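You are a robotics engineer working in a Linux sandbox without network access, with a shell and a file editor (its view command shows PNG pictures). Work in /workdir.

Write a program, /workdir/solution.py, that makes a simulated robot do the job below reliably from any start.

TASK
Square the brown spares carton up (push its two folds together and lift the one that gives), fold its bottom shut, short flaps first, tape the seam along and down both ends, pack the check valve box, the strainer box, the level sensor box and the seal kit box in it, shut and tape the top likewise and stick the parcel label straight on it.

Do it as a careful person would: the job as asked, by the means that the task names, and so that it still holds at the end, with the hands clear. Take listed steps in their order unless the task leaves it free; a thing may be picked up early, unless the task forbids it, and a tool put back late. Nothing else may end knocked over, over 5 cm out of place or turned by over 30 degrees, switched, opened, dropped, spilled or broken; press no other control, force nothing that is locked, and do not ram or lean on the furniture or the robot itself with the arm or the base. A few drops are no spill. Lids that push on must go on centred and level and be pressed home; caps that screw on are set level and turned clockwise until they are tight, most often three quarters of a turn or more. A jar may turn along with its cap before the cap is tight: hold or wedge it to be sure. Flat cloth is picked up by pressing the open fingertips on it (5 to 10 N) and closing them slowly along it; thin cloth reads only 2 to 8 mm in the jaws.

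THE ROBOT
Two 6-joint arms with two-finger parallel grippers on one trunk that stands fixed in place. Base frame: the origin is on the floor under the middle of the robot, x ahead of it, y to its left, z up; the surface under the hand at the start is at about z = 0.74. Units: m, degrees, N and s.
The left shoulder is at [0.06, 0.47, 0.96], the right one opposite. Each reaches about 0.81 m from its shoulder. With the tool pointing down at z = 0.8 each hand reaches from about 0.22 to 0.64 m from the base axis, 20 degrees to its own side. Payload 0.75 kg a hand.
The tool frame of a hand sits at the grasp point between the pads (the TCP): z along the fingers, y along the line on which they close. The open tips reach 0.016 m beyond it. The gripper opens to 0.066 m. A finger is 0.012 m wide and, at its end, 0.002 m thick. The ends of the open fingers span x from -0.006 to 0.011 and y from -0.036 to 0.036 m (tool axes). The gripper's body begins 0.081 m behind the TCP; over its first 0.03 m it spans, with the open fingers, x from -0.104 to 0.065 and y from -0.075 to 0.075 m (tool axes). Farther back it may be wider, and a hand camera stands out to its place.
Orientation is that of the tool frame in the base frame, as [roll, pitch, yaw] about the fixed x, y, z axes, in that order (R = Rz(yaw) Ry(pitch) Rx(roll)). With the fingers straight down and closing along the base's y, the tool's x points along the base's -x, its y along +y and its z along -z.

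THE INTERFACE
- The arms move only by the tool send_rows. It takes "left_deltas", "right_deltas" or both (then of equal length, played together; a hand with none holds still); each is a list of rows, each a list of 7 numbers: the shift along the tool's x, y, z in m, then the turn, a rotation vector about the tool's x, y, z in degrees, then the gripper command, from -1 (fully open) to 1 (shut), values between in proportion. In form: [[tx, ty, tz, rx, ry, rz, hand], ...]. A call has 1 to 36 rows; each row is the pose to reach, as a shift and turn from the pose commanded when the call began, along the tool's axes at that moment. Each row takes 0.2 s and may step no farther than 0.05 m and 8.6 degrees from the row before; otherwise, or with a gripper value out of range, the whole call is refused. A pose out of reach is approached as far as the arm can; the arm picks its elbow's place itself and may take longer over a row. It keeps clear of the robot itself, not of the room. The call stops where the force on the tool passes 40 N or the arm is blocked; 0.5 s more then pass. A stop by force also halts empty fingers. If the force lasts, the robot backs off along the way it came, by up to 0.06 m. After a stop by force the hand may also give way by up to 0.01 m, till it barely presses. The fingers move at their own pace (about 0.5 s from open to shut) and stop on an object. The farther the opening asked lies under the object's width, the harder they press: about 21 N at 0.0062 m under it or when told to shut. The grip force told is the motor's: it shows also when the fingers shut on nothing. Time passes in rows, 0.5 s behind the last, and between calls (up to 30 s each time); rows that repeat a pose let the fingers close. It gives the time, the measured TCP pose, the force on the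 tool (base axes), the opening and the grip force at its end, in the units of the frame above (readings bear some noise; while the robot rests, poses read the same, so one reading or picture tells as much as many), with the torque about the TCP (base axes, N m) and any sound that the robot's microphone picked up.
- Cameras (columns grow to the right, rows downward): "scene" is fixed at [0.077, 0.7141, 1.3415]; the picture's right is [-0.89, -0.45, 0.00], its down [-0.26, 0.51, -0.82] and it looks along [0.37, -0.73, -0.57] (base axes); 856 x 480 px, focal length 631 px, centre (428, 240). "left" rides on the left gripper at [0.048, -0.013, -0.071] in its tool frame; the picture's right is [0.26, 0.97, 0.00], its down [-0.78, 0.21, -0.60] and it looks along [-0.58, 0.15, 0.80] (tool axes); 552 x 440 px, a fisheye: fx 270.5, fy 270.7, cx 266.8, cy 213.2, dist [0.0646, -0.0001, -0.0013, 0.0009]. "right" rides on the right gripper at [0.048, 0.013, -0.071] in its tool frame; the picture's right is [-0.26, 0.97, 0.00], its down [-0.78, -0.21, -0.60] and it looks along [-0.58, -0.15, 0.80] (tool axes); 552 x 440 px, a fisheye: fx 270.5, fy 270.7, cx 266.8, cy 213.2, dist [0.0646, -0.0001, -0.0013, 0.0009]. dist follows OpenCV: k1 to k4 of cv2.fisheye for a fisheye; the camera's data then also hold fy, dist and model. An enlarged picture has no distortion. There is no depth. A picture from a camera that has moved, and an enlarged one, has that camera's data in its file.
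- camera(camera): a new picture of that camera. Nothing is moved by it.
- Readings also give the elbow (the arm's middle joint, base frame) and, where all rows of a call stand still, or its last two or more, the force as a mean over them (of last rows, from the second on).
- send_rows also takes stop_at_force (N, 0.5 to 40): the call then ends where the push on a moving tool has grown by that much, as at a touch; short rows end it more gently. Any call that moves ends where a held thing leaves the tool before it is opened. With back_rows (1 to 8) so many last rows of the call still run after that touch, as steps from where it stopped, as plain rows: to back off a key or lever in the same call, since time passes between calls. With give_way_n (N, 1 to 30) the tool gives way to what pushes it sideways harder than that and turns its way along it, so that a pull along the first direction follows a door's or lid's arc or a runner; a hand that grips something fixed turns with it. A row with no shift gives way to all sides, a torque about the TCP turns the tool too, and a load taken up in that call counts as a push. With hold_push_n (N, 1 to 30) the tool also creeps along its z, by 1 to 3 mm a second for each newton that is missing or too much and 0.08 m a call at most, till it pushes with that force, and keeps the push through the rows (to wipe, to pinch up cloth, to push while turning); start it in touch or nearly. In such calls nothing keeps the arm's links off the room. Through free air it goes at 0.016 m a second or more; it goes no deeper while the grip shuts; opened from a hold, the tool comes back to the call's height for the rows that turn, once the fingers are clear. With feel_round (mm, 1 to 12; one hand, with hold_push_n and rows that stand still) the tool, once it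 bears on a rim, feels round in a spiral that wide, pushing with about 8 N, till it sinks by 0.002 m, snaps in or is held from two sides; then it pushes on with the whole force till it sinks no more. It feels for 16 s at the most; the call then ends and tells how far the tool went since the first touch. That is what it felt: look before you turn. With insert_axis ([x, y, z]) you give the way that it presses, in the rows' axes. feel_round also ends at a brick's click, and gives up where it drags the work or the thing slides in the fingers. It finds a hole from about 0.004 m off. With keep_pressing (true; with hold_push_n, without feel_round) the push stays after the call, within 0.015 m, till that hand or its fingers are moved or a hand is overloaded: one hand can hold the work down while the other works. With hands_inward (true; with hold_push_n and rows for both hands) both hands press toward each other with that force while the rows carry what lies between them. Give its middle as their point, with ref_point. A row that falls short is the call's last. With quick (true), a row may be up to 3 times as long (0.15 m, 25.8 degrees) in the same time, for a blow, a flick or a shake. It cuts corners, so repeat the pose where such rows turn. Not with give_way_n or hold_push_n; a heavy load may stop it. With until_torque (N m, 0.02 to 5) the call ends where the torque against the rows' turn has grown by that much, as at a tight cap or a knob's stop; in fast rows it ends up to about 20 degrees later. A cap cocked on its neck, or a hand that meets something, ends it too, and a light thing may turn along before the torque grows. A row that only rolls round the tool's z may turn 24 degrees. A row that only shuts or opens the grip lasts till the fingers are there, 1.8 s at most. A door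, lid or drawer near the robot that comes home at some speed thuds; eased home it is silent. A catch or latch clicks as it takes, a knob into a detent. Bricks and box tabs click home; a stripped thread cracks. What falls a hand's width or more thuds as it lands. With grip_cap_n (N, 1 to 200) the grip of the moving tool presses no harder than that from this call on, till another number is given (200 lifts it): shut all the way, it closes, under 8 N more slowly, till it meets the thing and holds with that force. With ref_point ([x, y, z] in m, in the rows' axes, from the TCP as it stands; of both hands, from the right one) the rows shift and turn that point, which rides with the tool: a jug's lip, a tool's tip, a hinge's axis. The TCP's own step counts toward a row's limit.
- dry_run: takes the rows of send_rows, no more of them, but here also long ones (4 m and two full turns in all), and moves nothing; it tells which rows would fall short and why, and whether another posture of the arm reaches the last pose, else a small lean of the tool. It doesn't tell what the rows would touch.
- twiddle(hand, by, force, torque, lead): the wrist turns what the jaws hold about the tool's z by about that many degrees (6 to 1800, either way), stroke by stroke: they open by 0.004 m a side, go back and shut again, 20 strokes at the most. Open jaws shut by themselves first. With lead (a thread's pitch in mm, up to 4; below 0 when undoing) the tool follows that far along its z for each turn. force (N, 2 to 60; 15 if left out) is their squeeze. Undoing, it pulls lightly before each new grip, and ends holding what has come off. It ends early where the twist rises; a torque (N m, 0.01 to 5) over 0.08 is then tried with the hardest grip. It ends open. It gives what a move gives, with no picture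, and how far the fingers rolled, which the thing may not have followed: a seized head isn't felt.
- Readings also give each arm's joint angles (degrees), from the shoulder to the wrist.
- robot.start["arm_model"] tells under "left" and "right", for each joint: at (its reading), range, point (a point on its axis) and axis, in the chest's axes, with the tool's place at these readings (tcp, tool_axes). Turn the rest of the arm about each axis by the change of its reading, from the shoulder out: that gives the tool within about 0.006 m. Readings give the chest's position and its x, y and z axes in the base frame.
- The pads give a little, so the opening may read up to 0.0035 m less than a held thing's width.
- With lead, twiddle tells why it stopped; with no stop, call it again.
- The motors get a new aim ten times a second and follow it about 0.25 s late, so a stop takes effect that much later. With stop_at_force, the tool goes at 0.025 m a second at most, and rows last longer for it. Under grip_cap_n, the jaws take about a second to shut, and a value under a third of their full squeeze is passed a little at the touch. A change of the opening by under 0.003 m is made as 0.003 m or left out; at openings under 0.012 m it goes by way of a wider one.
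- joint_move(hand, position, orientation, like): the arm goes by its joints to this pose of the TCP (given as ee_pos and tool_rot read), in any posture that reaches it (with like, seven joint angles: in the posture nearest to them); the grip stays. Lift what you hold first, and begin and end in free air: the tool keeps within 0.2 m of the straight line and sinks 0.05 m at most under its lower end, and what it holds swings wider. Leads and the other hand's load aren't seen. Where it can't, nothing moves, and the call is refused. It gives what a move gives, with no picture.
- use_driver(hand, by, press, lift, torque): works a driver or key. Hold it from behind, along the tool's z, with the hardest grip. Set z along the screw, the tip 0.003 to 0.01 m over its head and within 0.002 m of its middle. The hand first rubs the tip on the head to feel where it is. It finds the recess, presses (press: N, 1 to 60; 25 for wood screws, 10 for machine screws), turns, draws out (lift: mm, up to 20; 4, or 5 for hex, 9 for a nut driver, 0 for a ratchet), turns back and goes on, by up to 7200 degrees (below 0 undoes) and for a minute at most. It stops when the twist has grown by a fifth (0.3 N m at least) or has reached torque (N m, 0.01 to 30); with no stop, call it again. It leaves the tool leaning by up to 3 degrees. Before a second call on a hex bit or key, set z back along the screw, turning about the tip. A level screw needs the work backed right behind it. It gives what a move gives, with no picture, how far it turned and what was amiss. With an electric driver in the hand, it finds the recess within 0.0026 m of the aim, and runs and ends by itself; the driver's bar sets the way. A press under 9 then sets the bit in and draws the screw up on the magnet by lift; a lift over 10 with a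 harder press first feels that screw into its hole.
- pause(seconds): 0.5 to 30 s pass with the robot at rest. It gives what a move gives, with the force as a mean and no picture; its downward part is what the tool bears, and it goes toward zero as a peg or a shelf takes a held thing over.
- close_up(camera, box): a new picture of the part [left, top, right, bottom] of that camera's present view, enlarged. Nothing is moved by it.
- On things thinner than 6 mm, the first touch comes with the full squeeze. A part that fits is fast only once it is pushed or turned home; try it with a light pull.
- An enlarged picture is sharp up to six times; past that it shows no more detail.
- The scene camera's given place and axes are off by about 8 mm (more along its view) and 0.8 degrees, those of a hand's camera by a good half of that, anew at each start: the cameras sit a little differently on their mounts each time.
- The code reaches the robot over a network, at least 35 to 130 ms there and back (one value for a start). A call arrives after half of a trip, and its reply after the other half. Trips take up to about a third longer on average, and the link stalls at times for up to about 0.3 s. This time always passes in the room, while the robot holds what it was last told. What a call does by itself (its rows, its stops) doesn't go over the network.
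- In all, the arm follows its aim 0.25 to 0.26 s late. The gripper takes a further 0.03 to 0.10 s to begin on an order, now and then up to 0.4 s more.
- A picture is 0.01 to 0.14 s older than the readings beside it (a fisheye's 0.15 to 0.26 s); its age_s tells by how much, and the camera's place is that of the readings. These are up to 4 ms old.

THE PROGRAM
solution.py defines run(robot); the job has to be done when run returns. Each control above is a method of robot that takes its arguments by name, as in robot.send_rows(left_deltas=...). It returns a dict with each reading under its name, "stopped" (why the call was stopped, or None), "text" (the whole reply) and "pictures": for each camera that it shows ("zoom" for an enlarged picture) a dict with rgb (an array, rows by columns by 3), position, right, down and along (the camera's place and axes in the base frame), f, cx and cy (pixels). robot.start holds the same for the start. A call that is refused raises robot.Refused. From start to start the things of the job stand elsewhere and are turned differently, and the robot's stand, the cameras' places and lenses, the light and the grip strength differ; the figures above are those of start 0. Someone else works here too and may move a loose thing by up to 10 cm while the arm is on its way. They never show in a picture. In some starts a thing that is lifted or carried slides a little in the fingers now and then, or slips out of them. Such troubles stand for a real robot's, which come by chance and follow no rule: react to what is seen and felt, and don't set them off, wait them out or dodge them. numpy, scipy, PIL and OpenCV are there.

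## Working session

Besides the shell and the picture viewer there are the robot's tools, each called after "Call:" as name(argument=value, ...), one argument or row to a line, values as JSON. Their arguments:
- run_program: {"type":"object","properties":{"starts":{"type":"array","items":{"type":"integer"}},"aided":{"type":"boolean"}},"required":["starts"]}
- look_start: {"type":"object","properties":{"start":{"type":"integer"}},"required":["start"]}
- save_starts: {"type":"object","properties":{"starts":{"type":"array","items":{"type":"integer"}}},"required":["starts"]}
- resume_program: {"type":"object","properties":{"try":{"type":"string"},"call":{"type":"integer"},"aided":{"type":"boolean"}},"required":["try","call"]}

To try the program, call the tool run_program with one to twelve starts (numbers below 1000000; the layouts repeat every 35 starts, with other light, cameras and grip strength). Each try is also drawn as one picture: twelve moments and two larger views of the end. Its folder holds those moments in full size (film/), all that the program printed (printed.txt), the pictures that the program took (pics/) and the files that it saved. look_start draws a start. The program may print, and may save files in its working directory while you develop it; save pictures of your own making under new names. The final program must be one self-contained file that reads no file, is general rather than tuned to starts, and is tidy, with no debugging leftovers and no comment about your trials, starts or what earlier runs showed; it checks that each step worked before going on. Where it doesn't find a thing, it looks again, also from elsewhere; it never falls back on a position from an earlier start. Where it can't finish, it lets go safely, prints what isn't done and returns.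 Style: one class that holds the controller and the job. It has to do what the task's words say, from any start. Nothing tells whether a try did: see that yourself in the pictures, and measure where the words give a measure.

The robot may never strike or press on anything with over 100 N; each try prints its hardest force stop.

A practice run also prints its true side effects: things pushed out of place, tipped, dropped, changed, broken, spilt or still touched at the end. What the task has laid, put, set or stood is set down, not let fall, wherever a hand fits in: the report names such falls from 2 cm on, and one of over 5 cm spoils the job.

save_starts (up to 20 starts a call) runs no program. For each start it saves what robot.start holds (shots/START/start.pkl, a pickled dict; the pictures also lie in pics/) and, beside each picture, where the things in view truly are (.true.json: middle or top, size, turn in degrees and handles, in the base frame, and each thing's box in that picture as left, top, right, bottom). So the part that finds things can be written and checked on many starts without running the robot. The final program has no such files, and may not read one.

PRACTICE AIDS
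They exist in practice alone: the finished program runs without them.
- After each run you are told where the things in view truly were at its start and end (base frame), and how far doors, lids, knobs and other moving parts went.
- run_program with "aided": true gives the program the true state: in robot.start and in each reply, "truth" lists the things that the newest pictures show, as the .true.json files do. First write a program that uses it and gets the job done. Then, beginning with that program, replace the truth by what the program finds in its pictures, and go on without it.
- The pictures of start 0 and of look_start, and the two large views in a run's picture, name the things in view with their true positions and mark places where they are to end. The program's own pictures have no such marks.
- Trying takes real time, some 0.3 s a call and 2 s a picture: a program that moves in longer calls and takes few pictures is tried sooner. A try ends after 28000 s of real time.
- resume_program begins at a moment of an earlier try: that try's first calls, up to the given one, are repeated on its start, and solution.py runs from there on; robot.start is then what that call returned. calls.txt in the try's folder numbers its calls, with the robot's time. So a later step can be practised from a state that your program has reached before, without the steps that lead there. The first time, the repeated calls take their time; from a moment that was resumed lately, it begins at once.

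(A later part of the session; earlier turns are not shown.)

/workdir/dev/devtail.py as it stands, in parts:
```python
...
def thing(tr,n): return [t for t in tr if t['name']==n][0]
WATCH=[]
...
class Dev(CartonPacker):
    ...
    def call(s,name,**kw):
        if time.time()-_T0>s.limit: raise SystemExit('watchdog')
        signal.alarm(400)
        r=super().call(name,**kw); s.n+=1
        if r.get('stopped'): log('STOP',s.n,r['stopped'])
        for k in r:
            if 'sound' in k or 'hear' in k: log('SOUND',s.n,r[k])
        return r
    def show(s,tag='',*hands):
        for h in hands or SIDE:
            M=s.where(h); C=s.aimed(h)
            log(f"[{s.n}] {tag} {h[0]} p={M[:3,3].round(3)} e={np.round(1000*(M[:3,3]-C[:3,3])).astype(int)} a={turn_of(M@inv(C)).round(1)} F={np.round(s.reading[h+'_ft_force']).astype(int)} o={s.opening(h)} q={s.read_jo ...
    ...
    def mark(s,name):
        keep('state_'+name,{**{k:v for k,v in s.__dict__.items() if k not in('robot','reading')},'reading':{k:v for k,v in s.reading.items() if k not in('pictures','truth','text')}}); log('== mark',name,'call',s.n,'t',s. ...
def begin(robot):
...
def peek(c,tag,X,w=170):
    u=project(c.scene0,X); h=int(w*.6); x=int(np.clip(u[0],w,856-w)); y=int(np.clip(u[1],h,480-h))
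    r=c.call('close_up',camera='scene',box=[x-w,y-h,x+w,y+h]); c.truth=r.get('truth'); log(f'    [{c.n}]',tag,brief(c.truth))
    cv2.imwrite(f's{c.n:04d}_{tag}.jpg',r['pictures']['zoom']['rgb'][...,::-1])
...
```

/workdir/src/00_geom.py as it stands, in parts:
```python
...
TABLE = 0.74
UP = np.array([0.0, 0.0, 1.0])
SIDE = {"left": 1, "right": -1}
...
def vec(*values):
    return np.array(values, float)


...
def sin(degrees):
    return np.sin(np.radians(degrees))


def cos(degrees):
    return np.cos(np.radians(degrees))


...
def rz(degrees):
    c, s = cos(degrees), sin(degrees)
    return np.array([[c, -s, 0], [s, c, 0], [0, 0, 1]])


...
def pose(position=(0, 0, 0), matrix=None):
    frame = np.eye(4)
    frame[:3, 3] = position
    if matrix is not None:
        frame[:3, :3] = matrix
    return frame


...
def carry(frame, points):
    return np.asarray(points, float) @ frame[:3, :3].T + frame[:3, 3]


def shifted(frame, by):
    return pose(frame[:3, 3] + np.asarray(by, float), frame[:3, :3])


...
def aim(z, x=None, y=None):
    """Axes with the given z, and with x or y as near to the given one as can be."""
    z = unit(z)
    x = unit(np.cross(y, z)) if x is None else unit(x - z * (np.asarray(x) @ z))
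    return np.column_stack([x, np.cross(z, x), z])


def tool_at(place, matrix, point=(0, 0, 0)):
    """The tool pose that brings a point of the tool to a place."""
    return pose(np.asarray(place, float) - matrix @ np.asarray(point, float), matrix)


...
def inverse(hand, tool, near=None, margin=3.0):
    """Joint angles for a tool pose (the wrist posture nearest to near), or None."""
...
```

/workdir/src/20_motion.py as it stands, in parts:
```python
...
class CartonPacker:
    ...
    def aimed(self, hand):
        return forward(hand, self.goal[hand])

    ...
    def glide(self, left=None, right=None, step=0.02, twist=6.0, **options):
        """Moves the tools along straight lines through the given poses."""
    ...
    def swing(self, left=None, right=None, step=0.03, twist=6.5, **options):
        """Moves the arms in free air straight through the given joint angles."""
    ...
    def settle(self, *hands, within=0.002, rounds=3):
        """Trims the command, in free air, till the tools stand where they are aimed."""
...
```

View /workdir/tmp/m.png

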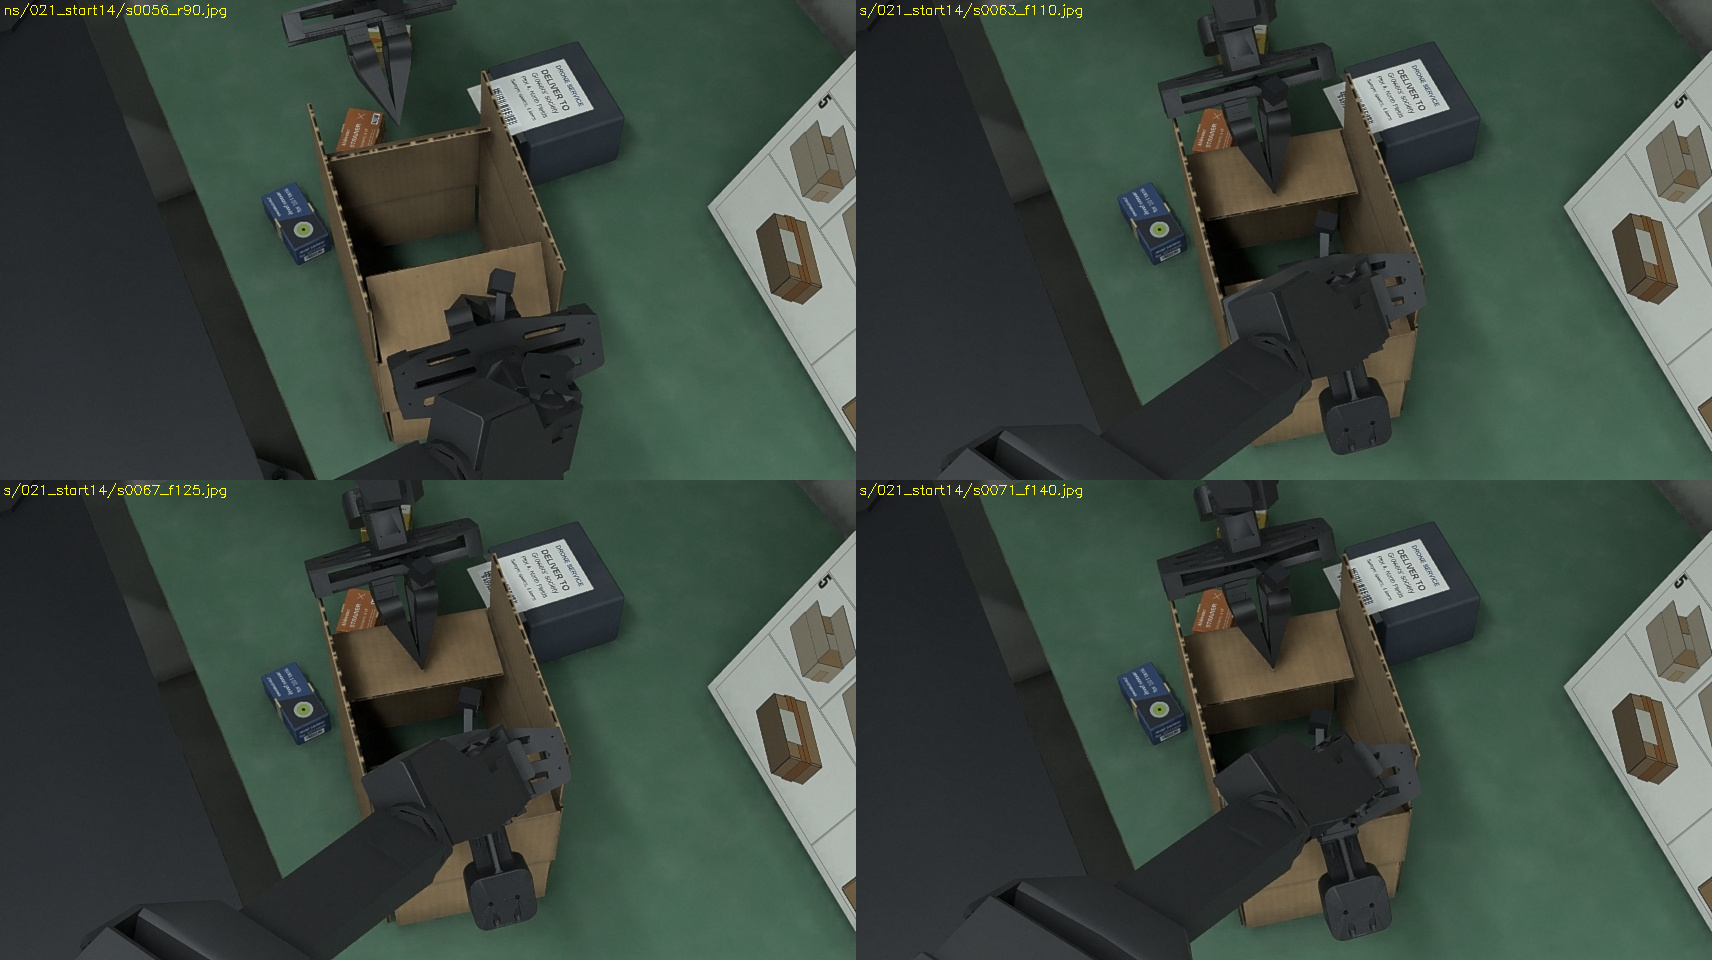

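```bash
cd /workdir
cat > dev/x7.py <<'E'
MOCK=__name__=='<run_path>'
WATCH[:]=['tape']
def stand_truth(c):
    t=thing(c.truth,'brown spares carton'); w=[x['now'] for x in c.truth if x['name'].endswith(('left wall','right wall'))]; th=w[0] if w else 90
    R=rz(t['yaw']+180); return pose(vec(*t['centre'][:2],TABLE)+R@vec(-.075*cos(th),-.075*sin(th),0),R)
def shorts(c,most):
    K=c.K; X,Y=K[:3,0],K[:3,1]; mid=carry(K,(0,0,.17)); H=.168
    def tip(hand,a,r,t,off=.002):
        s=SIDE[hand]; R=aim(-s*X*sin(t)-UP*cos(t),Y)
        return tool_at(carry(K,(s*(.11-r*sin(a)+off*cos(a)),0,H+r*cos(a)+off*sin(a))),R,(0,.034*np.sign(R[2,1]),.016))
    def go(W,**k): c.glide([tip('left',*w) for w in W],[tip('right',*w) for w in W],**k)
    c.glide(shifted(c.aimed('left'),UP*.03),shifted(c.aimed('right'),UP*.04+X*-.03),grips={'left':-1,'right':-1})
    c.swing(*[inverse(h,tip(h,0,.045,50,.05),c.goal[h]) for h in SIDE]); go([(0,.045,50,.015)],rest=1); c.settle('left','right'); peek(c,'pre',mid,200)
    tilt=lambda a: np.interp(a,[0,60,100,150],[50,45,35,25])
    go([(a,.04,tilt(a)) for a in np.arange(0,most+1,5)],rest=1); peek(c,f'f{most}',mid,200); c.show(most)
    c.call('pause',seconds=10)
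    go([(a,.04,tilt(a)) for a in np.arange(most,49,-10)]+[(50,.07,45,.04)],rest=1); peek(c,f'r{most}',mid,200)
    c.mark('shorts')
def longs(c):
    c.K=K=stand_truth(c); X,Y=K[:3,0],K[:3,1]; mid=carry(K,(0,0,.17)); H=.1715
    def tip(hand,a,r,off=.002,x=0,t=46):
        s=SIDE[hand]; R=aim(-s*X*sin(t)-UP*cos(t),Y)
        return tool_at(carry(K,(s*x,s*(.075-r*sin(a)+off*cos(a)),H+r*cos(a)+off*sin(a))),R,(-s*.007*cos(a),0,.016))
    def go(W,**k): c.glide([tip('left',*w) for w in W],[tip('right',*w) for w in W],**k)
    go([(0,.13,-.06,.08),(0,.12,.02,.04),(0,.055,.02,0)],grips={'left':1,'right':1},rest=1); c.settle('left','right'); peek(c,'pre',mid,200)
    last=0
    for most in (20,40,65,90):
        go([(a,.05) for a in np.arange(last,most+1,5)],rest=1); peek(c,f'l{most}',mid,200); c.show(most); last=most
    c.call('pause',seconds=10)
    go([(a,.05) for a in np.arange(90,29,-10)]+[(30,.09,.02,.06)],rest=1); peek(c,'rl',mid,200)
    c.mark('longs')
def hold(c):
    c.K=K=stand_truth(c); X,Y=K[:3,0],K[:3,1]; mid=carry(K,(0,0,.17)); H=.1735
    T=lambda z: tool_at(carry(K,(.075,0,H+z)),aim(-X*sin(30)-UP*cos(30),UP-X),(-.006,0,.016))
    c.glide(right=shifted(c.aimed('right'),-X*.1+UP*.02))
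    c.swing(left=inverse('left',T(.09),c.goal['left']),grips={'left':-1},rest=1); c.settle('left')
    c.glide(left=T(-.008),step=.008,rest=1); c.show('hold','left'); peek(c,'hold',mid,200)
    c.mark('hold')
def run(robot):
    c=begin(robot); shorts(c,130); longs(c); hold(c)
E
./mk dev/x7.py 021_start14 free;  timeout 100 python3 dev/mock.py 14;  cut -c1-150 tmp/mock/log.txt | grep ' p=' | sed -n '1,2p;9,12p'
```

```text
resume call 47
14 ok t=63
[54] 130 l p=[ 0.4   -0.003  0.884] e=[0 0 3] a=[-0.1 -0.1 -0.1] F=[0 0 1] o=0.066 q=[46 38 70 28 57 27]
[54] 130 r p=[ 0.369 -0.232  0.882] e=[1 0 1] a=[-0.1 -0.4  0.1] F=[0 1 1] o=0.066 q=[ 25   8 122  40  42   5]
[68] 90 l p=[ 0.363 -0.101  0.926] e=[3 1 2] a=[-0.2 -0.1  0.2] F=[0 0 1] o=0.0 q=[52 42 62 44 50 24]
[68] 90 r p=[ 0.407 -0.133  0.924] e=[-1  0 -1] a=[-0.1  0.1  0.1] F=[0 1 1] o=0.0 q=[ 30  15 109  62  42  -5]
[76] hold l p=[ 0.394 -0.04   0.92 ] e=[-1  0 -2] a=[ 0.   0.1 -0.1] F=[0 0 1] o=0.066 q=[ 49  41  58  26  64 124]
```

Call:
resume_program(
  try="021_start14",
  call=47,
  aided=true,
)

```text
start 14: the program crashed; ended at 132 s after 26 calls; force stops 4, the hardest at 40 N; side effects: pk carton front bottom is still touched; picture: runs/022_start14/film.png
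truly, at the start (base frame, m): brown spares carton middle [0.417, -0.181, 0.742], turned -88.0 degrees; check valve box middle [0.47, 0.027, 0.757], turned -165.0 degrees; brown spares carton inside top [0.375, -0.183, 0.818], turned -88.0 degrees; strainer box middle [0.405, 0.126, 0.76], turned 55.0 degrees; level sensor box middle [0.302, 0.059, 0.755], turned 96.0 degrees; seal kit box middle [0.488, 0.253, 0.754], turned 151.0 degrees; parcel label middle [0.577, 0.062, 0.815], turned -93.0 degrees; brown spares carton left bottom flap middle [0.333, -0.149, 0.748], turned to 0.0 degrees (shut 90.0, open 0.0); brown spares carton left wall middle [0.415, -0.146, 0.748], turned to 2.0 degrees (shut 90.0, open 0.0); brown spares carton front bottom flap middle [0.33, -0.185, 0.742], turned to 0.0 degrees (shut 90.0, open 0.0); brown spares carton left top flap middle [0.498, -0.143, 0.748], turned to 0.0 degrees (shut 90.0, open 0.0); brown spares carton front top flap middle [0.503, -0.178, 0.742], turned to 0.0 degrees (shut 90.0, open 0.0); brown spares carton back bottom flap middle [0.336, -0.334, 0.751], turned to 0.0 degrees (shut 90.0, open 0.0); brown spares carton back wall middle [0.422, -0.331, 0.751], turned to 178.0 degrees (shut 90.0, open 0.0); brown spares carton back top flap middle [0.508, -0.328, 0.751], turned to 0.0 degrees (shut 90.0, open 0.0); label feeder middle [0.603, 0.061, 0.777], turned -93.0 degrees
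truly, at the end (base frame, m): brown spares carton middle [0.324, -0.111, 0.864], turned -130.0 degrees; check valve box middle [0.47, 0.027, 0.757], turned -165.0 degrees; brown spares carton inside top [0.382, -0.16, 0.906], turned -130.0 degrees; strainer box middle [0.405, 0.127, 0.76], turned 55.0 degrees; level sensor box middle [0.302, 0.059, 0.755], turned 96.0 degrees; seal kit box middle [0.488, 0.253, 0.754], turned 151.0 degrees; parcel label middle [0.577, 0.062, 0.815], turned -93.0 degrees; brown spares carton front bottom flap middle [0.325, -0.111, 0.95], turned to 2.0 degrees (shut 90.0, open 0.0); brown spares carton back bottom flap middle [0.437, -0.213, 0.95], turned to 1.5 degrees (shut 90.0, open 0.0); brown spares carton right bottom flap middle [0.333, -0.221, 0.92], turned to 71.4 degrees (shut 90.0, open 0.0); brown spares carton left bottom flap middle [0.429, -0.103, 0.923], turned to 67.3 degrees (shut 90.0, open 0.0); brown spares carton back wall middle [0.438, -0.213, 0.864], turned to 92.0 degrees (shut 90.0, open 0.0); brown spares carton right wall middle [0.309, -0.248, 0.864], turned to 88.0 degrees (shut 90.0, open 0.0); brown spares carton left wall middle [0.453, -0.076, 0.864], turned to 88.0 degrees (shut 90.0, open 0.0); brown spares carton front top flap middle [0.324, -0.111, 0.778], turned to -0.0 degrees (shut 90.0, open 0.0); brown spares carton back top flap middle [0.437, -0.213, 0.778], turned to 1.4 degrees (shut 90.0, open 0.0)
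truly, parts that move: brown spares carton left bottom flap turns from 90 (shut) to 0 (open) degrees: 0 at the start, 0 to 113.5 on the way, 67.3 at the end; brown spares carton left wall turns from 90 (shut) to 0 (open) degrees: 2 at the start, 2 to 90.5 on the way, 88 at the end; brown spares carton front bottom flap turns from 90 (shut) to 0 (open) degrees: 0 at the start, 0 to 7.8 on the way, 2 at the end; brown spares carton left top flap turns from 90 (shut) to 0 (open) degrees: 0 at the start, 0 to 0 on the way, -0 at the end; brown spares carton front top flap turns from 90 (shut) to 0 (open) degrees: 0 at the start, -0.7 to 2 on the way, -0 at the end; brown spares carton back bottom flap turns from 90 (shut) to 0 (open) degrees: 0 at the start, 0 to 6.7 on the way, 1.5 at the end; brown spares carton back wall turns from 90 (shut) to 0 (open) degrees: 178 at the start, 89.5 to 178 on the way, 92 at the end; brown spares carton back top flap turns from 90 (shut) to 0 (open) degrees: 0 at the start, -1.4 to 1.9 on the way, 1.4 at the end
Traceback (most recent call last):
  File "solution.py", line 506, in run
    c=begin(robot); shorts(c,130); longs(c); hold(c)
                                             ~~~~^^^
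  File "solution.py", line 502, in hold
    c.swing(left=inverse('left',T(.09),c.goal['left']),grips={'left':-1},rest=1); c.settle('left')
    ~~~~~~~^^^^^^^^^^^^^^^^^^^^^^^^^^^^^^^^^^^^^^^^^^^^^^^^^^^^^^^^^^^^^^^^^^^^^
  File "solution.py", line 355, in swing
    return self.follow(paths, **options)
           ~~~~~~~~~~~^^^^^^^^^^^^^^^^^^
  File "solution.py", line 296, in follow
    count = max(len(path) for path in paths.values()) + rest
            ~~~^^^^^^^^^^^^^^^^^^^^^^^^^^^^^^^^^^^^^^
ValueError: max() iterable argument is empty
```

```bash
cd /workdir; ./lg 022_start14; ./mt 022_start14 4 0.5
```

```text
    [52] pre C=[0.31, -0.106, 0.864] yaw -98.0 tilt 90 lw=89 rw=89
    [54] f130 C=[0.309, -0.105, 0.864] yaw -97.0 tilt 90 lbf=111 lw=88 rbf=120 rw=88
[54] 130 l p=[ 0.401 -0.007  0.892] e=[ 1 -4 11] a=[-1.5 -0.4  0.4] F=[-6  6  4] o=0.066 q=[46 38 70 29 56 27]
[54] 130 r p=[ 0.369 -0.228  0.886] e=[1 4 4] a=[ 0.4 -0.2  0. ] F=[-10  -3   4] o=0.066 q=[ 26   8 122  40  42   5]
    [57] r130 C=[0.309, -0.105, 0.864] yaw -97.0 tilt 90 lbf=68 lw=88 rbf=72 rw=88
== mark shorts call 57 t 105.7 wall 44
    [61] pre C=[0.309, -0.105, 0.864] yaw -97.0 tilt 90 ftf=2 lbf=67 lw=88 rbf=72 rw=88
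    [63] l20 C=[0.307, -0.107, 0.864] yaw -105.0 tilt 90 bbf=7 btf=-1 fbf=8 lbf=68 lw=90 rbf=72 rw=90
[63] 20 l p=[ 0.302 -0.102  0.976] e=[-17  -5   5] a=[-0.2  1.1 -0.9] F=[-24  26   2] o=0.0 q=[58 33 70 41 49 31]
[63] 20 r p=[ 0.466 -0.155  0.977] e=[ 19 -18   6] a=[-0.3 -2.8 -2.2] F=[28 -4  7] o=0.0 q=[24 16 97 52 50  3]
STOP 64 stopped in row 5 (left hand): the force on the tool passed its limit at 40 N
    [65] l40 C=[0.311, -0.104, 0.864] yaw -109.0 tilt 90 bbf=5 fbf=6 ftf=1 lbf=68 lw=90 rbf=72 rw=90
[65] 40 l p=[ 0.305 -0.105  0.977] e=[0 0 0] a=[0. 0. 0.] F=[ 6 -7  3] o=0.0001 q=[57 34 68 42 50 31]
[65] 40 r p=[ 0.464 -0.161  0.979] e=[0 0 0] a=[0. 0. 0.] F=[-11  -6  -4] o=0.0 q=[24 14 99 52 48  2]
STOP 66 stopped in row 5 (left hand): the force on the tool passed its limit at 40 N
    [67] l65 C=[0.313, -0.102, 0.864] yaw -110.0 tilt 90 bbf=6 fbf=7 ftf=1 lbf=68 lw=90 rbf=72 rw=90
[67] 65 l p=[ 0.309 -0.105  0.978] e=[0 0 0] a=[0. 0. 0.] F=[ 5 -7  4] o=0.0022 q=[57 34 68 42 50 31]
[67] 65 r p=[ 0.464 -0.161  0.978] e=[0 0 0] a=[0. 0. 0.] F=[-6 -2 -3] o=0.0 q=[24 14 99 53 48  2]
STOP 68 stopped in row 4 (left hand): the force on the tool passed its limit at 40 N
    [69] l90 C=[0.315, -0.104, 0.864] yaw -113.0 tilt 89 bbf=6 btf=-1 fbf=7 ftf=1 lbf=68 lw=90 rbf=72 rw=90
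[69] 90 l p=[ 0.31  -0.11   0.977] e=[0 0 0] a=[0. 0. 0.] F=[  8 -11   2] o=0.0 q=[57 35 66 43 51 31]
[69] 90 r p=[ 0.462 -0.169  0.982] e=[0 0 0] a=[0. 0. 0.] F=[-11  -7  -3] o=0.0 q=[ 23  12 103  56  45  -1]
STOP 71 stopped in row 5 (right hand): the force on the tool passed its limit at 40 N
    [72] rl C=[0.318, -0.104, 0.864] yaw -114.0 tilt 90 bbf=6 btf=2 fbf=7 ftf=-1 lbf=68 lw=90 rbf=72 rw=90
== mark longs call 72 t 129.7 wall 68
```

View /workdir/tmp/m.png

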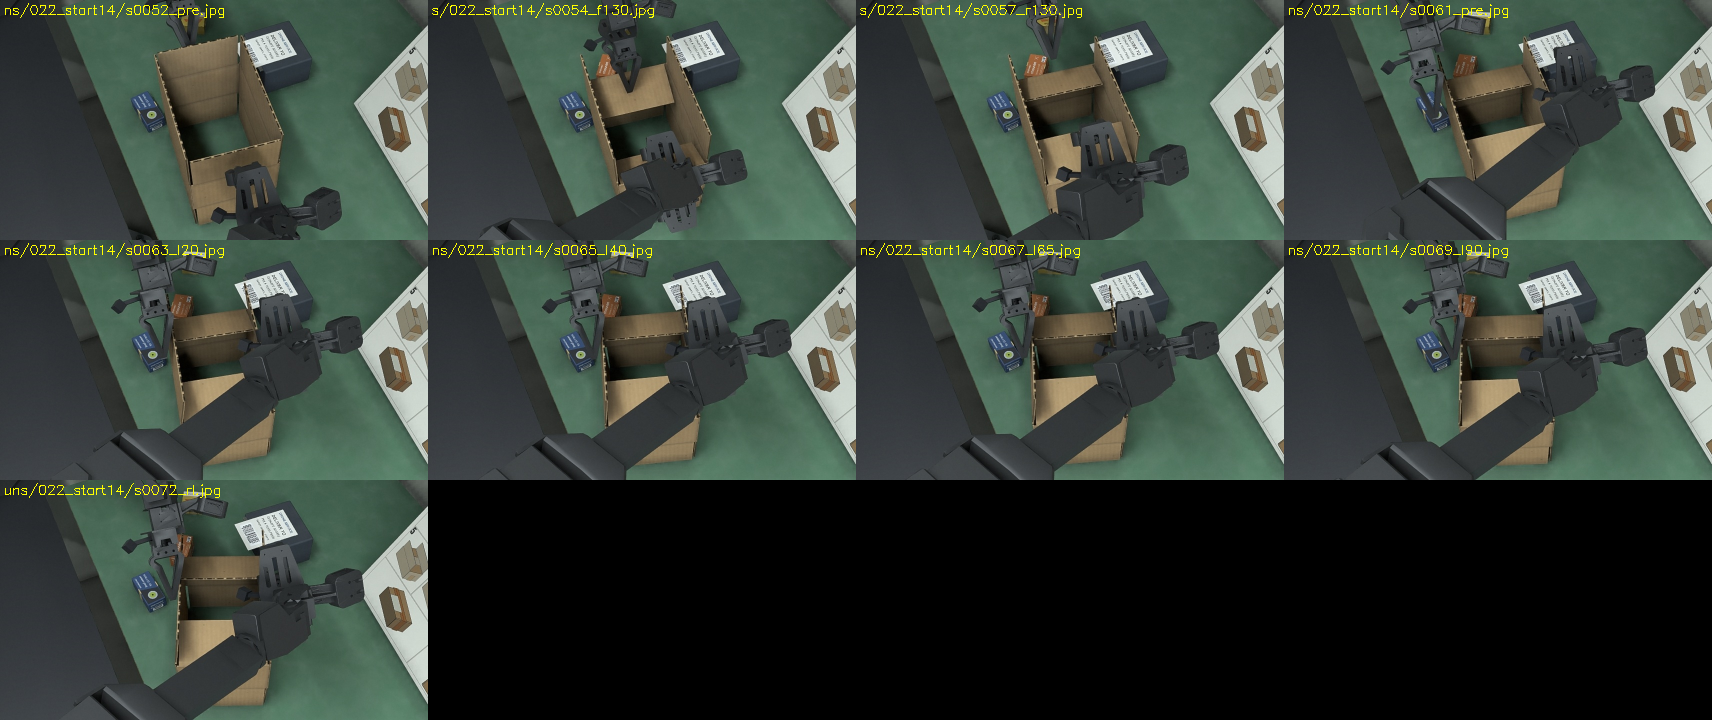

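```bash
cd /workdir
python3 - <<'E'
s=open('dev/x7.py').read()
a=s.index('def shorts'); b=s.index('def hold')
s=s[:a]+'''def shorts(c,most,hold,first=0):
    K=c.K; X,Y=K[:3,0],K[:3,1]; mid=carry(K,(0,0,.17)); H=.168
    def tip(hand,a,r,t,off=.002):
        s=SIDE[hand]; R=aim(-s*X*sin(t)-UP*cos(t),Y)
        return tool_at(carry(K,(s*(.11-r*sin(a)+off*cos(a)),0,H+r*cos(a)+off*sin(a))),R,(0,.034*np.sign(R[2,1]),.016))
    def go(W,**k): c.glide([tip('left',*w) for w in W],[tip('right',*w) for w in W],**k)
    if not first: c.glide(shifted(c.aimed('left'),UP*.03),shifted(c.aimed('right'),UP*.04+X*-.03),grips={'left':-1,'right':-1})
    c.swing(*[inverse(h,tip(h,first,.045,50,.05),c.goal[h]) for h in SIDE],grips={'left':-1,'right':-1}); go([(first,.045,50,.015)],rest=1); c.settle('left','right')
    tilt=lambda a: np.interp(a,[0,60,100,150],[50,45,33,20])
    go([(a,.045,tilt(a)) for a in np.arange(first,most+1,4)],rest=1); c.show(most); c.settle('left','right'); peek(c,f'f{most}',mid,200); c.show(most)
    c.call('pause',seconds=hold)
    go([(a,.045,tilt(a)) for a in np.arange(most,49,-10)]+[(50,.07,45,.04)],rest=1); peek(c,f'r{most}',mid,200)
    c.trim={h:np.zeros(6) for h in SIDE}
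    c.mark(f'shorts{most}')
def longs(c):
    if not MOCK: c.K=stand_truth(c)
    K=c.K; X,Y=K[:3,0],K[:3,1]; mid=carry(K,(0,0,.17)); H=.1715
    def tip(hand,a,r,off=.002,x=0,t=46):
        s=SIDE[hand]; R=aim(-s*X*sin(t)-UP*cos(t),Y)
        return tool_at(carry(K,(s*x,s*(.075-r*sin(a)+off*cos(a)),H+r*cos(a)+off*sin(a))),R,(-s*.007*cos(a),0,.016))
    def go(W,**k): c.glide([tip('left',*w) for w in W],[tip('right',*w) for w in W],**k)
    go([(0,.13,-.06,.08),(0,.12,.02,.04),(0,.064,.02,-.008)],grips={'left':1,'right':1},rest=1); c.settle('left','right'); peek(c,'pre',mid,200)
    last=0; on=lambda a:(a,np.interp(a,[25,90],[.064,.05]),.002,np.interp(a,[0,25],[-.008,0]))
    for most in (25,45,65,90):
        go([on(a) for a in np.arange(last,most+1,5)],rest=1); peek(c,f'l{most}',mid,200); c.show(most); last=most
        if most==25 and min([t['now'] for t in c.truth if t['name'].endswith(('front bottom flap','back bottom flap'))])<18:
            go([(0,.064,.02,-.008),(0,.12,.02,.04),(0,.13,-.06,.08)],rest=1); peek(c,'jam',mid,200)
            if not MOCK: c.K=stand_truth(c)
            return False
    c.call('pause',seconds=10)
    go([on(a) for a in np.arange(90,29,-10)]+[(30,.09,.02,.06)],rest=1); peek(c,'rl',mid,200)
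    c.mark('longs'); return True
'''+s[b:].replace("shorts(c,130); longs(c); hold(c)","shorts(c,136,30)\n    if not longs(c):\n        shorts(c,152,10,60)\n        if not longs(c): return\n    hold(c)")
open('dev/x7.py','w').write(s)
E
./mk dev/x7.py 021_start14 free;  timeout 100 python3 dev/mock.py 14;  cut -c1-150 tmp/mock/log.txt | grep '152 . p='
```

```text
resume call 47
14 ok t=96
[70] 152 l p=[0.401 0.008 0.874] e=[0 2 2] a=[ 0.3 -0.   0.1] F=[0 0 1] o=0.066 q=[48 41 66 18 64 35]
[70] 152 r p=[ 0.368 -0.239  0.876] e=[2 2 3] a=[ 0.2 -0.4  0. ] F=[0 1 1] o=0.066 q=[ 28   9 119  25  44  19]
[72] 152 l p=[0.401 0.006 0.873] e=[0 0 0] a=[ 0.1 -0.   0. ] F=[0 0 1] o=0.066 q=[48 41 65 18 63 35]
[72] 152 r p=[ 0.367 -0.24   0.873] e=[0 0 1] a=[ 0.  -0.1  0. ] F=[0 1 1] o=0.066 q=[ 28   9 119  25  44  19]
```

Call:
resume_program(
  try="021_start14",
  call=47,
  aided=true,
)

```text
start 14: the program ran to its end; ended at 178 s after 38 calls; force stops 0; side effects: none; picture: runs/023_start14/film.png
truly, at the start (base frame, m): brown spares carton middle [0.417, -0.181, 0.742], turned -88.0 degrees; check valve box middle [0.47, 0.027, 0.757], turned -165.0 degrees; brown spares carton inside top [0.375, -0.183, 0.818], turned -88.0 degrees; strainer box middle [0.405, 0.126, 0.76], turned 55.0 degrees; level sensor box middle [0.302, 0.059, 0.755], turned 96.0 degrees; seal kit box middle [0.488, 0.253, 0.754], turned 151.0 degrees; parcel label middle [0.577, 0.062, 0.815], turned -93.0 degrees; brown spares carton left bottom flap middle [0.333, -0.149, 0.748], turned to 0.0 degrees (shut 90.0, open 0.0); brown spares carton left wall middle [0.415, -0.146, 0.748], turned to 2.0 degrees (shut 90.0, open 0.0); brown spares carton front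 bottom flap middle [0.33, -0.185, 0.742], turned to 0.0 degrees (shut 90.0, open 0.0); brown spares carton left top flap middle [0.498, -0.143, 0.748], turned to 0.0 degrees (shut 90.0, open 0.0); brown spares carton front top flap middle [0.503, -0.178, 0.742], turned to 0.0 degrees (shut 90.0, open 0.0); brown spares carton back bottom flap middle [0.336, -0.334, 0.751], turned to 0.0 degrees (shut 90.0, open 0.0); brown spares carton back wall middle [0.422, -0.331, 0.751], turned to 178.0 degrees (shut 90.0, open 0.0); brown spares carton back top flap middle [0.508, -0.328, 0.751], turned to 0.0 degrees (shut 90.0, open 0.0); label feeder middle [0.603, 0.061, 0.777], turned -93.0 degrees
truly, at the end (base frame, m): brown spares carton middle [0.305, -0.087, 0.864], turned -109.0 degrees; check valve box middle [0.47, 0.027, 0.757], turned -165.0 degrees; brown spares carton inside top [0.377, -0.112, 0.906], turned -109.0 degrees; strainer box middle [0.405, 0.127, 0.76], turned 55.0 degrees; level sensor box middle [0.302, 0.059, 0.755], turned 96.0 degrees; seal kit box middle [0.488, 0.253, 0.754], turned 151.0 degrees; parcel label middle [0.577, 0.062, 0.815], turned -93.0 degrees; brown spares carton back bottom flap middle [0.446, -0.142, 0.95], turned to 2.5 degrees (shut 90.0, open 0.0); brown spares carton front bottom flap middle [0.309, -0.088, 0.95], turned to 7.1 degrees (shut 90.0, open 0.0); brown spares carton left bottom flap middle [0.399, -0.044, 0.906], turned to 93.8 degrees (shut 90.0, open 0.0); brown spares carton right bottom flap middle [0.354, -0.185, 0.909], turned to 89.6 degrees (shut 90.0, open 0.0); brown spares carton left wall middle [0.413, -0.009, 0.864], turned to 87.4 degrees (shut 90.0, open 0.0); brown spares carton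 right wall middle [0.34, -0.221, 0.864], turned to 87.4 degrees (shut 90.0, open 0.0); brown spares carton back wall middle [0.448, -0.143, 0.864], turned to 92.6 degrees (shut 90.0, open 0.0); brown spares carton left top flap middle [0.413, -0.009, 0.782], turned to -0.0 degrees (shut 90.0, open 0.0); brown spares carton right top flap middle [0.34, -0.22, 0.782], turned to -0.0 degrees (shut 90.0, open 0.0)
truly, parts that move: brown spares carton left bottom flap turns from 90 (shut) to 0 (open) degrees: 0 at the start, 0 to 154.7 on the way, 93.8 at the end; brown spares carton left wall turns from 90 (shut) to 0 (open) degrees: 2 at the start, 2 to 91 on the way, 87.4 at the end; brown spares carton front bottom flap turns from 90 (shut) to 0 (open) degrees: 0 at the start, 0 to 20.8 on the way, 7.1 at the end; brown spares carton left top flap turns from 90 (shut) to 0 (open) degrees: 0 at the start, 0 to 0 on the way, -0 at the end; brown spares carton front top flap turns from 90 (shut) to 0 (open) degrees: 0 at the start, 0 to 1.6 on the way, 0.9 at the end; brown spares carton back bottom flap turns from 90 (shut) to 0 (open) degrees: 0 at the start, 0 to 15.3 on the way, 2.5 at the end; brown spares carton back wall turns from 90 (shut) to 0 (open) degrees: 178 at the start, 89 to 178 on the way, 92.6 at the end; brown spares carton back top flap turns from 90 (shut) to 0 (open) degrees: 0 at the start, 0 to 0.5 on the way, 0.5 at the end
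```

```bash
cd /workdir; ./lg 023_start14
```

```text
[52] 136 l p=[ 0.399 -0.009  0.885] e=[-1 -5  7] a=[-1.1 -0.2  0. ] F=[-10   7   2] o=0.066 q=[48 40 66 22 61 33]
[52] 136 r p=[ 0.369 -0.226  0.883] e=[1 5 5] a=[ 0.8 -0.7 -0.3] F=[-8 -2  0] o=0.066 q=[ 28   8 119  31  42  15]
    [55] f136 C=[0.308, -0.105, 0.864] yaw -97.0 tilt 90 lbf=132 lw=87 rbf=132 rw=87
[55] 136 l p=[ 0.401 -0.005  0.879] e=[ 1 -1  1] a=[-0.2 -0.1 -0.1] F=[ 0 -3  6] o=0.066 q=[48 41 66 22 61 32]
[55] 136 r p=[ 0.369 -0.23   0.879] e=[1 1 1] a=[ 0.1 -0.3  0.3] F=[-1  5  6] o=0.066 q=[ 28   9 119  31  43  14]
    [58] r136 C=[0.308, -0.104, 0.864] yaw -97.0 tilt 90 lbf=85 lw=88 rbf=83 rw=88
== mark shorts136 call 58 t 129.4 wall 37
    [62] pre C=[0.308, -0.104, 0.864] yaw -97.0 tilt 90 ftf=2 lbf=85 lw=88 rbf=83 rw=88
    [64] l25 C=[0.303, -0.094, 0.864] yaw -107.0 tilt 90 bbf=15 fbf=20 ftf=1 lbf=85 lw=90 rbf=83 rw=90
[64] 25 l p=[ 0.318 -0.103  0.985] e=[-12  -5   4] a=[-0.1  0.2 -0.9] F=[-15  15   0] o=0.0 q=[56 34 65 40 52 31]
[64] 25 r p=[ 0.447 -0.143  0.98 ] e=[ 9 -7 -2] a=[-0.  -0.7 -1.4] F=[22  4  1] o=0.0 q=[26 14 98 52 50  6]
    [66] jam C=[0.301, -0.097, 0.864] yaw -107.0 tilt 90 bbf=2 fbf=6 lbf=85 lw=91 rbf=83 rw=91
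[70] 152 l p=[ 0.4   -0.     0.877] e=[-1 -6  5] a=[-1.1 -0.2 -0.2] F=[ 0 -4  2] o=0.066 q=[48 41 65 19 63 34]
[70] 152 r p=[ 0.367 -0.237  0.874] e=[0 4 2] a=[ 0.5 -0.3  0.2] F=[-8  0  1] o=0.066 q=[ 28   9 119  26  44  19]
    [73] f152 C=[0.302, -0.093, 0.864] yaw -105.0 tilt 90 bbf=2 fbf=6 lbf=152 lw=86 rbf=147 rw=86
[73] 152 l p=[0.402 0.006 0.872] e=[0 0 0] a=[ 0.1 -0.1  0. ] F=[ 5 -9  5] o=0.066 q=[48 41 65 18 63 35]
[73] 152 r p=[ 0.368 -0.239  0.873] e=[1 1 0] a=[-0.1 -0.2  0.3] F=[-3  2  4] o=0.066 q=[ 28   9 119  25  44  19]
    [76] r152 C=[0.302, -0.09, 0.864] yaw -106.0 tilt 90 bbf=2 fbf=6 lbf=97 lw=87 rbf=97 rw=87
== mark shorts152 call 76 t 165.8 wall 66
    [81] pre C=[0.302, -0.09, 0.864] yaw -106.0 tilt 90 bbf=2 fbf=6 ftf=1 lbf=97 lw=87 rbf=97 rw=87
    [83] l25 C=[0.303, -0.084, 0.864] yaw -110.0 tilt 90 bbf=14 fbf=21 ftf=1 lbf=96 lw=87 rbf=96 rw=87
[83] 25 l p=[ 0.316 -0.103  0.982] e=[-15  -5   0] a=[ 0.2  0.8 -0.9] F=[-17  16  -2] o=0.0 q=[56 34 65 40 52 32]
[83] 25 r p=[ 0.447 -0.139  0.981] e=[ 9 -3 -1] a=[ 0.2 -0.5 -1.2] F=[20  4  0] o=0.0 q=[27 14 98 52 50  7]
    [85] jam C=[0.305, -0.087, 0.864] yaw -109.0 tilt 90 bbf=2 fbf=7 lbf=94 lw=87 rbf=90 rw=87
```

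```bash
cd /workdir; ./mt 023_start14 2 1 62 64 81 83
```

```text
(no output)
```

View /workdir/tmp/m.png

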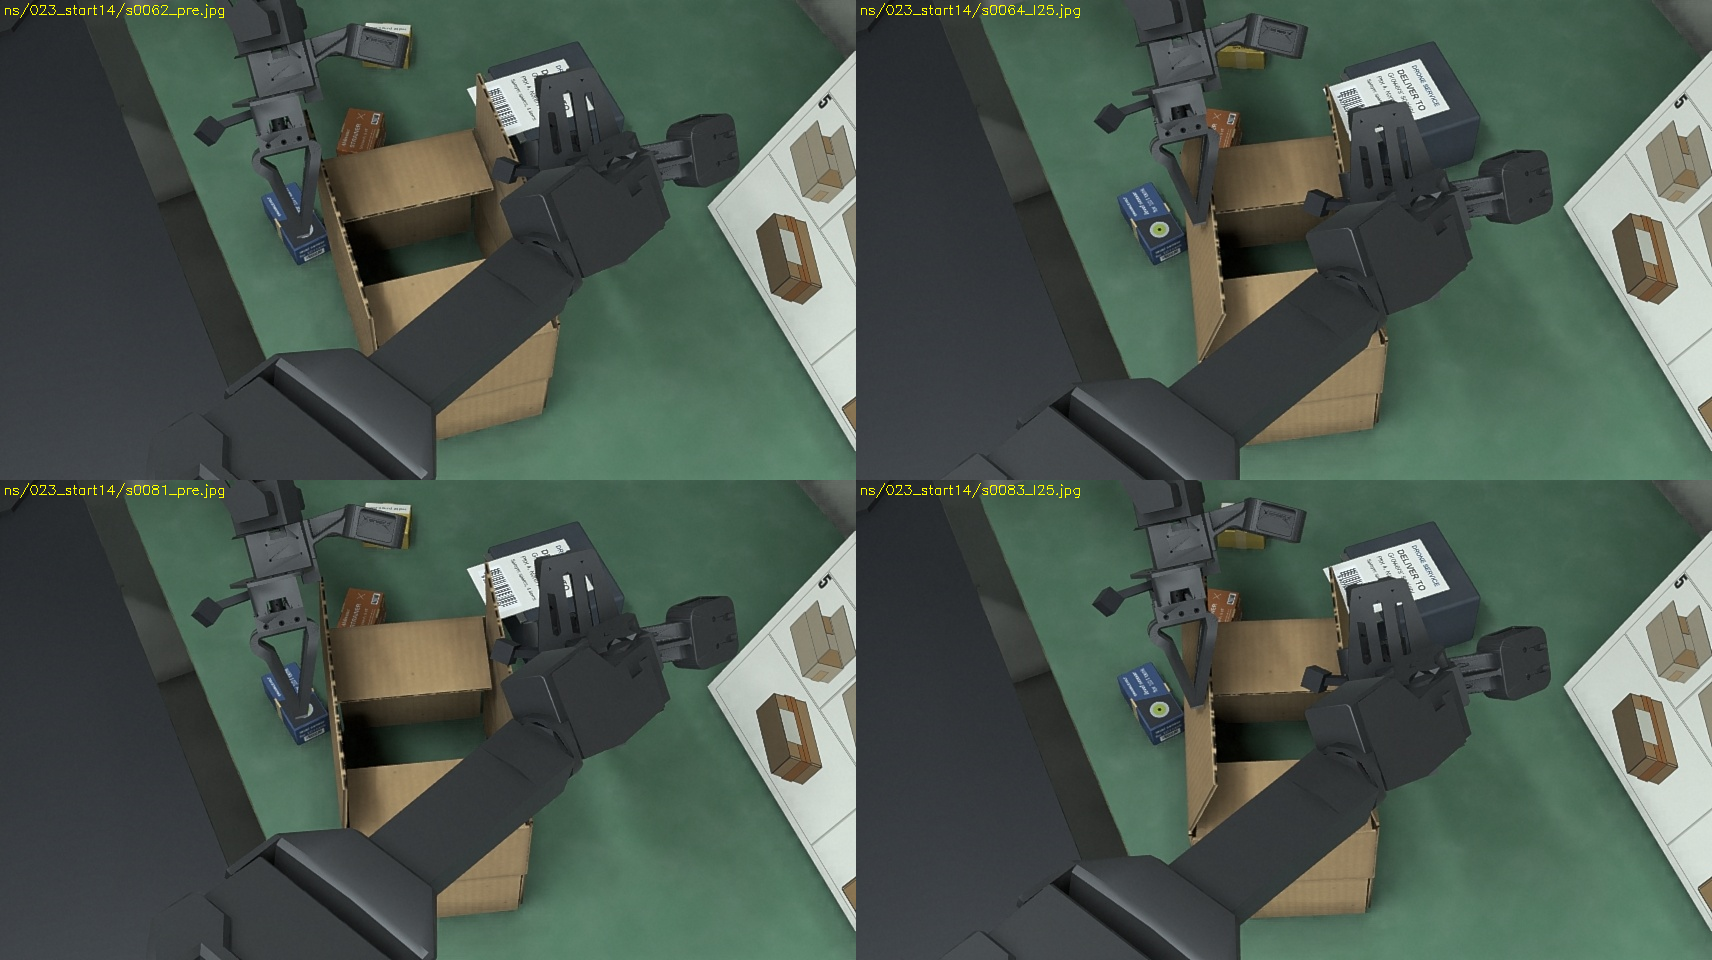

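```bash
cd /workdir
python3 - <<'E'
s=open('dev/x7.py').read()
s=s.replace("np.interp(a,[0,25],[-.008,0])","np.interp(a,[0,25,50],[-.016,-.008,0])").replace(",.02,-.008)",",.02,-.016)").replace("<18:","<10:")
s=s[:s.index('def run')]+"def run(robot):\n    c=begin(robot); longs(c); hold(c)\n"
s=s.replace("c.K=K=stand_truth(c)","c.K=K=c.K if MOCK else stand_truth(c)")
open('dev/x7.py','w').write(s)
E
./mk dev/x7.py 023_start14 shorts136;  timeout 100 python3 dev/mock.py 14
```

```text
resume call 58
14 ok t=22
```

Call:
resume_program(
  try="023_start14",
  call=58,
  aided=true,
)

```text
start 14: the program ran to its end; ended at 167 s after 20 calls; force stops 0; side effects: pk carton is still touched; pk carton left bottom is still touched; pk carton front bottom is still touched; picture: runs/024_start14/film.png
truly, at the start (base frame, m): brown spares carton middle [0.417, -0.181, 0.742], turned -88.0 degrees; check valve box middle [0.47, 0.027, 0.757], turned -165.0 degrees; brown spares carton inside top [0.375, -0.183, 0.818], turned -88.0 degrees; strainer box middle [0.405, 0.126, 0.76], turned 55.0 degrees; level sensor box middle [0.302, 0.059, 0.755], turned 96.0 degrees; seal kit box middle [0.488, 0.253, 0.754], turned 151.0 degrees; parcel label middle [0.577, 0.062, 0.815], turned -93.0 degrees; brown spares carton left bottom flap middle [0.333, -0.149, 0.748], turned to 0.0 degrees (shut 90.0, open 0.0); brown spares carton left wall middle [0.415, -0.146, 0.748], turned to 2.0 degrees (shut 90.0, open 0.0); brown spares carton front bottom flap middle [0.33, -0.185, 0.742], turned to 0.0 degrees (shut 90.0, open 0.0); brown spares carton left top flap middle [0.498, -0.143, 0.748], turned to 0.0 degrees (shut 90.0, open 0.0); brown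 spares carton front top flap middle [0.503, -0.178, 0.742], turned to 0.0 degrees (shut 90.0, open 0.0); brown spares carton back bottom flap middle [0.336, -0.334, 0.751], turned to 0.0 degrees (shut 90.0, open 0.0); brown spares carton back wall middle [0.422, -0.331, 0.751], turned to 178.0 degrees (shut 90.0, open 0.0); brown spares carton back top flap middle [0.508, -0.328, 0.751], turned to 0.0 degrees (shut 90.0, open 0.0); label feeder middle [0.603, 0.061, 0.777], turned -93.0 degrees
truly, at the end (base frame, m): brown spares carton middle [0.24, -0.055, 0.862], turned -128.0 degrees; check valve box middle [0.47, 0.027, 0.757], turned -165.0 degrees; brown spares carton inside top [0.297, -0.099, 0.912], turned -128.0 degrees; strainer box middle [0.405, 0.127, 0.76], turned 55.0 degrees; level sensor box middle [0.301, 0.065, 0.755], turned 96.0 degrees; seal kit box middle [0.488, 0.253, 0.754], turned 151.0 degrees; parcel label middle [0.577, 0.062, 0.815], turned -93.0 degrees; brown spares carton left bottom flap middle [0.34, -0.041, 0.915], turned to 89.0 degrees (shut 90.0, open 0.0); brown spares carton left wall middle [0.368, -0.014, 0.87], turned to 88.8 degrees (shut 90.0, open 0.0); brown spares carton back bottom flap middle [0.347, -0.141, 0.963], turned to 9.9 degrees (shut 90.0, open 0.0); brown spares carton back wall middle [0.359, -0.15, 0.879], turned to 91.2 degrees (shut 90.0, open 0.0); brown spares carton front bottom flap middle [0.264, -0.073, 0.925], turned to 73.8 degrees (shut 90.0, open 0.0); brown spares carton left top flap middle [0.374, -0.019, 0.788], turned to 0.1 degrees (shut 90.0, open 0.0); brown spares carton back top flap middle [0.366, -0.156, 0.793], turned to -0.4 degrees (shut 90.0, open 0.0); brown spares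 carton right bottom flap middle [0.251, -0.158, 0.916], turned to 88.3 degrees (shut 90.0, open 0.0); brown spares carton front top flap middle [0.25, -0.062, 0.777], turned to 5.6 degrees (shut 90.0, open 0.0)
truly, parts that move: brown spares carton left bottom flap turns from 90 (shut) to 0 (open) degrees: 0 at the start, 0 to 140.2 on the way, 89 at the end; brown spares carton left wall turns from 90 (shut) to 0 (open) degrees: 2 at the start, 2 to 90.8 on the way, 88.8 at the end; brown spares carton front bottom flap turns from 90 (shut) to 0 (open) degrees: 0 at the start, 0 to 73.8 on the way, 73.8 at the end; brown spares carton left top flap turns from 90 (shut) to 0 (open) degrees: 0 at the start, 0 to 0.1 on the way, 0.1 at the end; brown spares carton front top flap turns from 90 (shut) to 0 (open) degrees: 0 at the start, 0 to 5.6 on the way, 5.6 at the end; brown spares carton back bottom flap turns from 90 (shut) to 0 (open) degrees: 0 at the start, 0 to 20.9 on the way, 9.9 at the end; brown spares carton back wall turns from 90 (shut) to 0 (open) degrees: 178 at the start, 89.2 to 178 on the way, 91.2 at the end; brown spares carton back top flap turns from 90 (shut) to 0 (open) degrees: 0 at the start, -0.9 to 0.2 on the way, -0.4 at the end
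```

```bash
cd /workdir; ./lg 024_start14;  ./mt 024_start14 4 0.5
```

```text
    [63] pre C=[0.308, -0.104, 0.864] yaw -97.0 tilt 90 ftf=2 lbf=85 lw=88 rbf=83 rw=88
    [65] l25 C=[0.296, -0.096, 0.864] yaw -105.0 tilt 90 bbf=14 fbf=20 ftf=2 lbf=85 lw=89 rbf=83 rw=89
[65] 25 l p=[ 0.313 -0.109  0.988] e=[-16  -3   6] a=[ 0.1  0.6 -1.2] F=[-17  17  -3] o=0.0 q=[57 35 63 39 53 33]
[65] 25 r p=[ 0.446 -0.136  0.976] e=[ 6 -7 -5] a=[-0.4  0.6 -1. ] F=[22  5  0] o=0.0 q=[27 15 97 51 50  8]
    [67] l45 C=[0.29, -0.095, 0.864] yaw -105.0 tilt 90 bbf=21 btf=-1 fbf=31 ftf=2 lbf=86 lw=89 rbf=83 rw=89
[67] 45 l p=[ 0.321 -0.111  0.985] e=[-25  -9  19] a=[-1.4  0.6 -2.4] F=[-10   2   8] o=0.0 q=[56 36 62 42 54 30]
[67] 45 r p=[ 0.432 -0.14   0.972] e=[11 -7  6] a=[ 0.7 -0.5 -2. ] F=[25  5  4] o=0.0 q=[ 28  13 103  55  47   4]
    [69] l65 C=[0.256, -0.065, 0.864] yaw -125.0 tilt 90 bbf=12 btf=-1 fbf=41 lbf=86 lw=90 rbf=86 rw=90
[69] 65 l p=[ 0.352 -0.102  0.961] e=[-5  0 13] a=[-0.3  0.4 -0.2] F=[-11  15   3] o=0.0 q=[53 39 61 42 53 28]
[69] 65 r p=[ 0.41  -0.136  0.95 ] e=[-1 -3  2] a=[ 0.1  0.1 -0.2] F=[7 0 5] o=0.0 q=[ 30  12 107  58  45   0]
    [71] l90 C=[0.248, -0.058, 0.864] yaw -129.0 tilt 90 bbf=11 btf=-1 fbf=54 lbf=87 lw=91 rbf=88 rw=91
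[71] 90 l p=[ 0.36  -0.102  0.942] e=[-1  1 18] a=[-1.  -0.4 -0.1] F=[ 1 -1  8] o=0.0 q=[53 41 62 44 50 24]
[71] 90 r p=[ 0.407 -0.136  0.923] e=[ 0 -3 -2] a=[-0.3  0.5 -0.4] F=[ 3 -2  6] o=0.0 q=[ 30  15 110  62  42  -5]
    [74] rl C=[0.25, -0.062, 0.864] yaw -133.0 tilt 90 bbf=10 fbf=31 lbf=85 lw=90 rbf=86 rw=90
== mark longs call 74 t 157.8 wall 71
[77] hold l p=[ 0.402 -0.04   0.934] e=[ 7  1 12] a=[-1.  -0.7  1. ] F=[ 5 -4 10] o=0.0648 q=[ 49  41  57  26  64 125]
    [78] hold C=[0.24, -0.055, 0.862] yaw -128.0 tilt 84 bbf=10 fbf=74 ftf=6 lbf=89 lw=89 rbf=88
== mark hold call 78 t 167.0 wall 79
```

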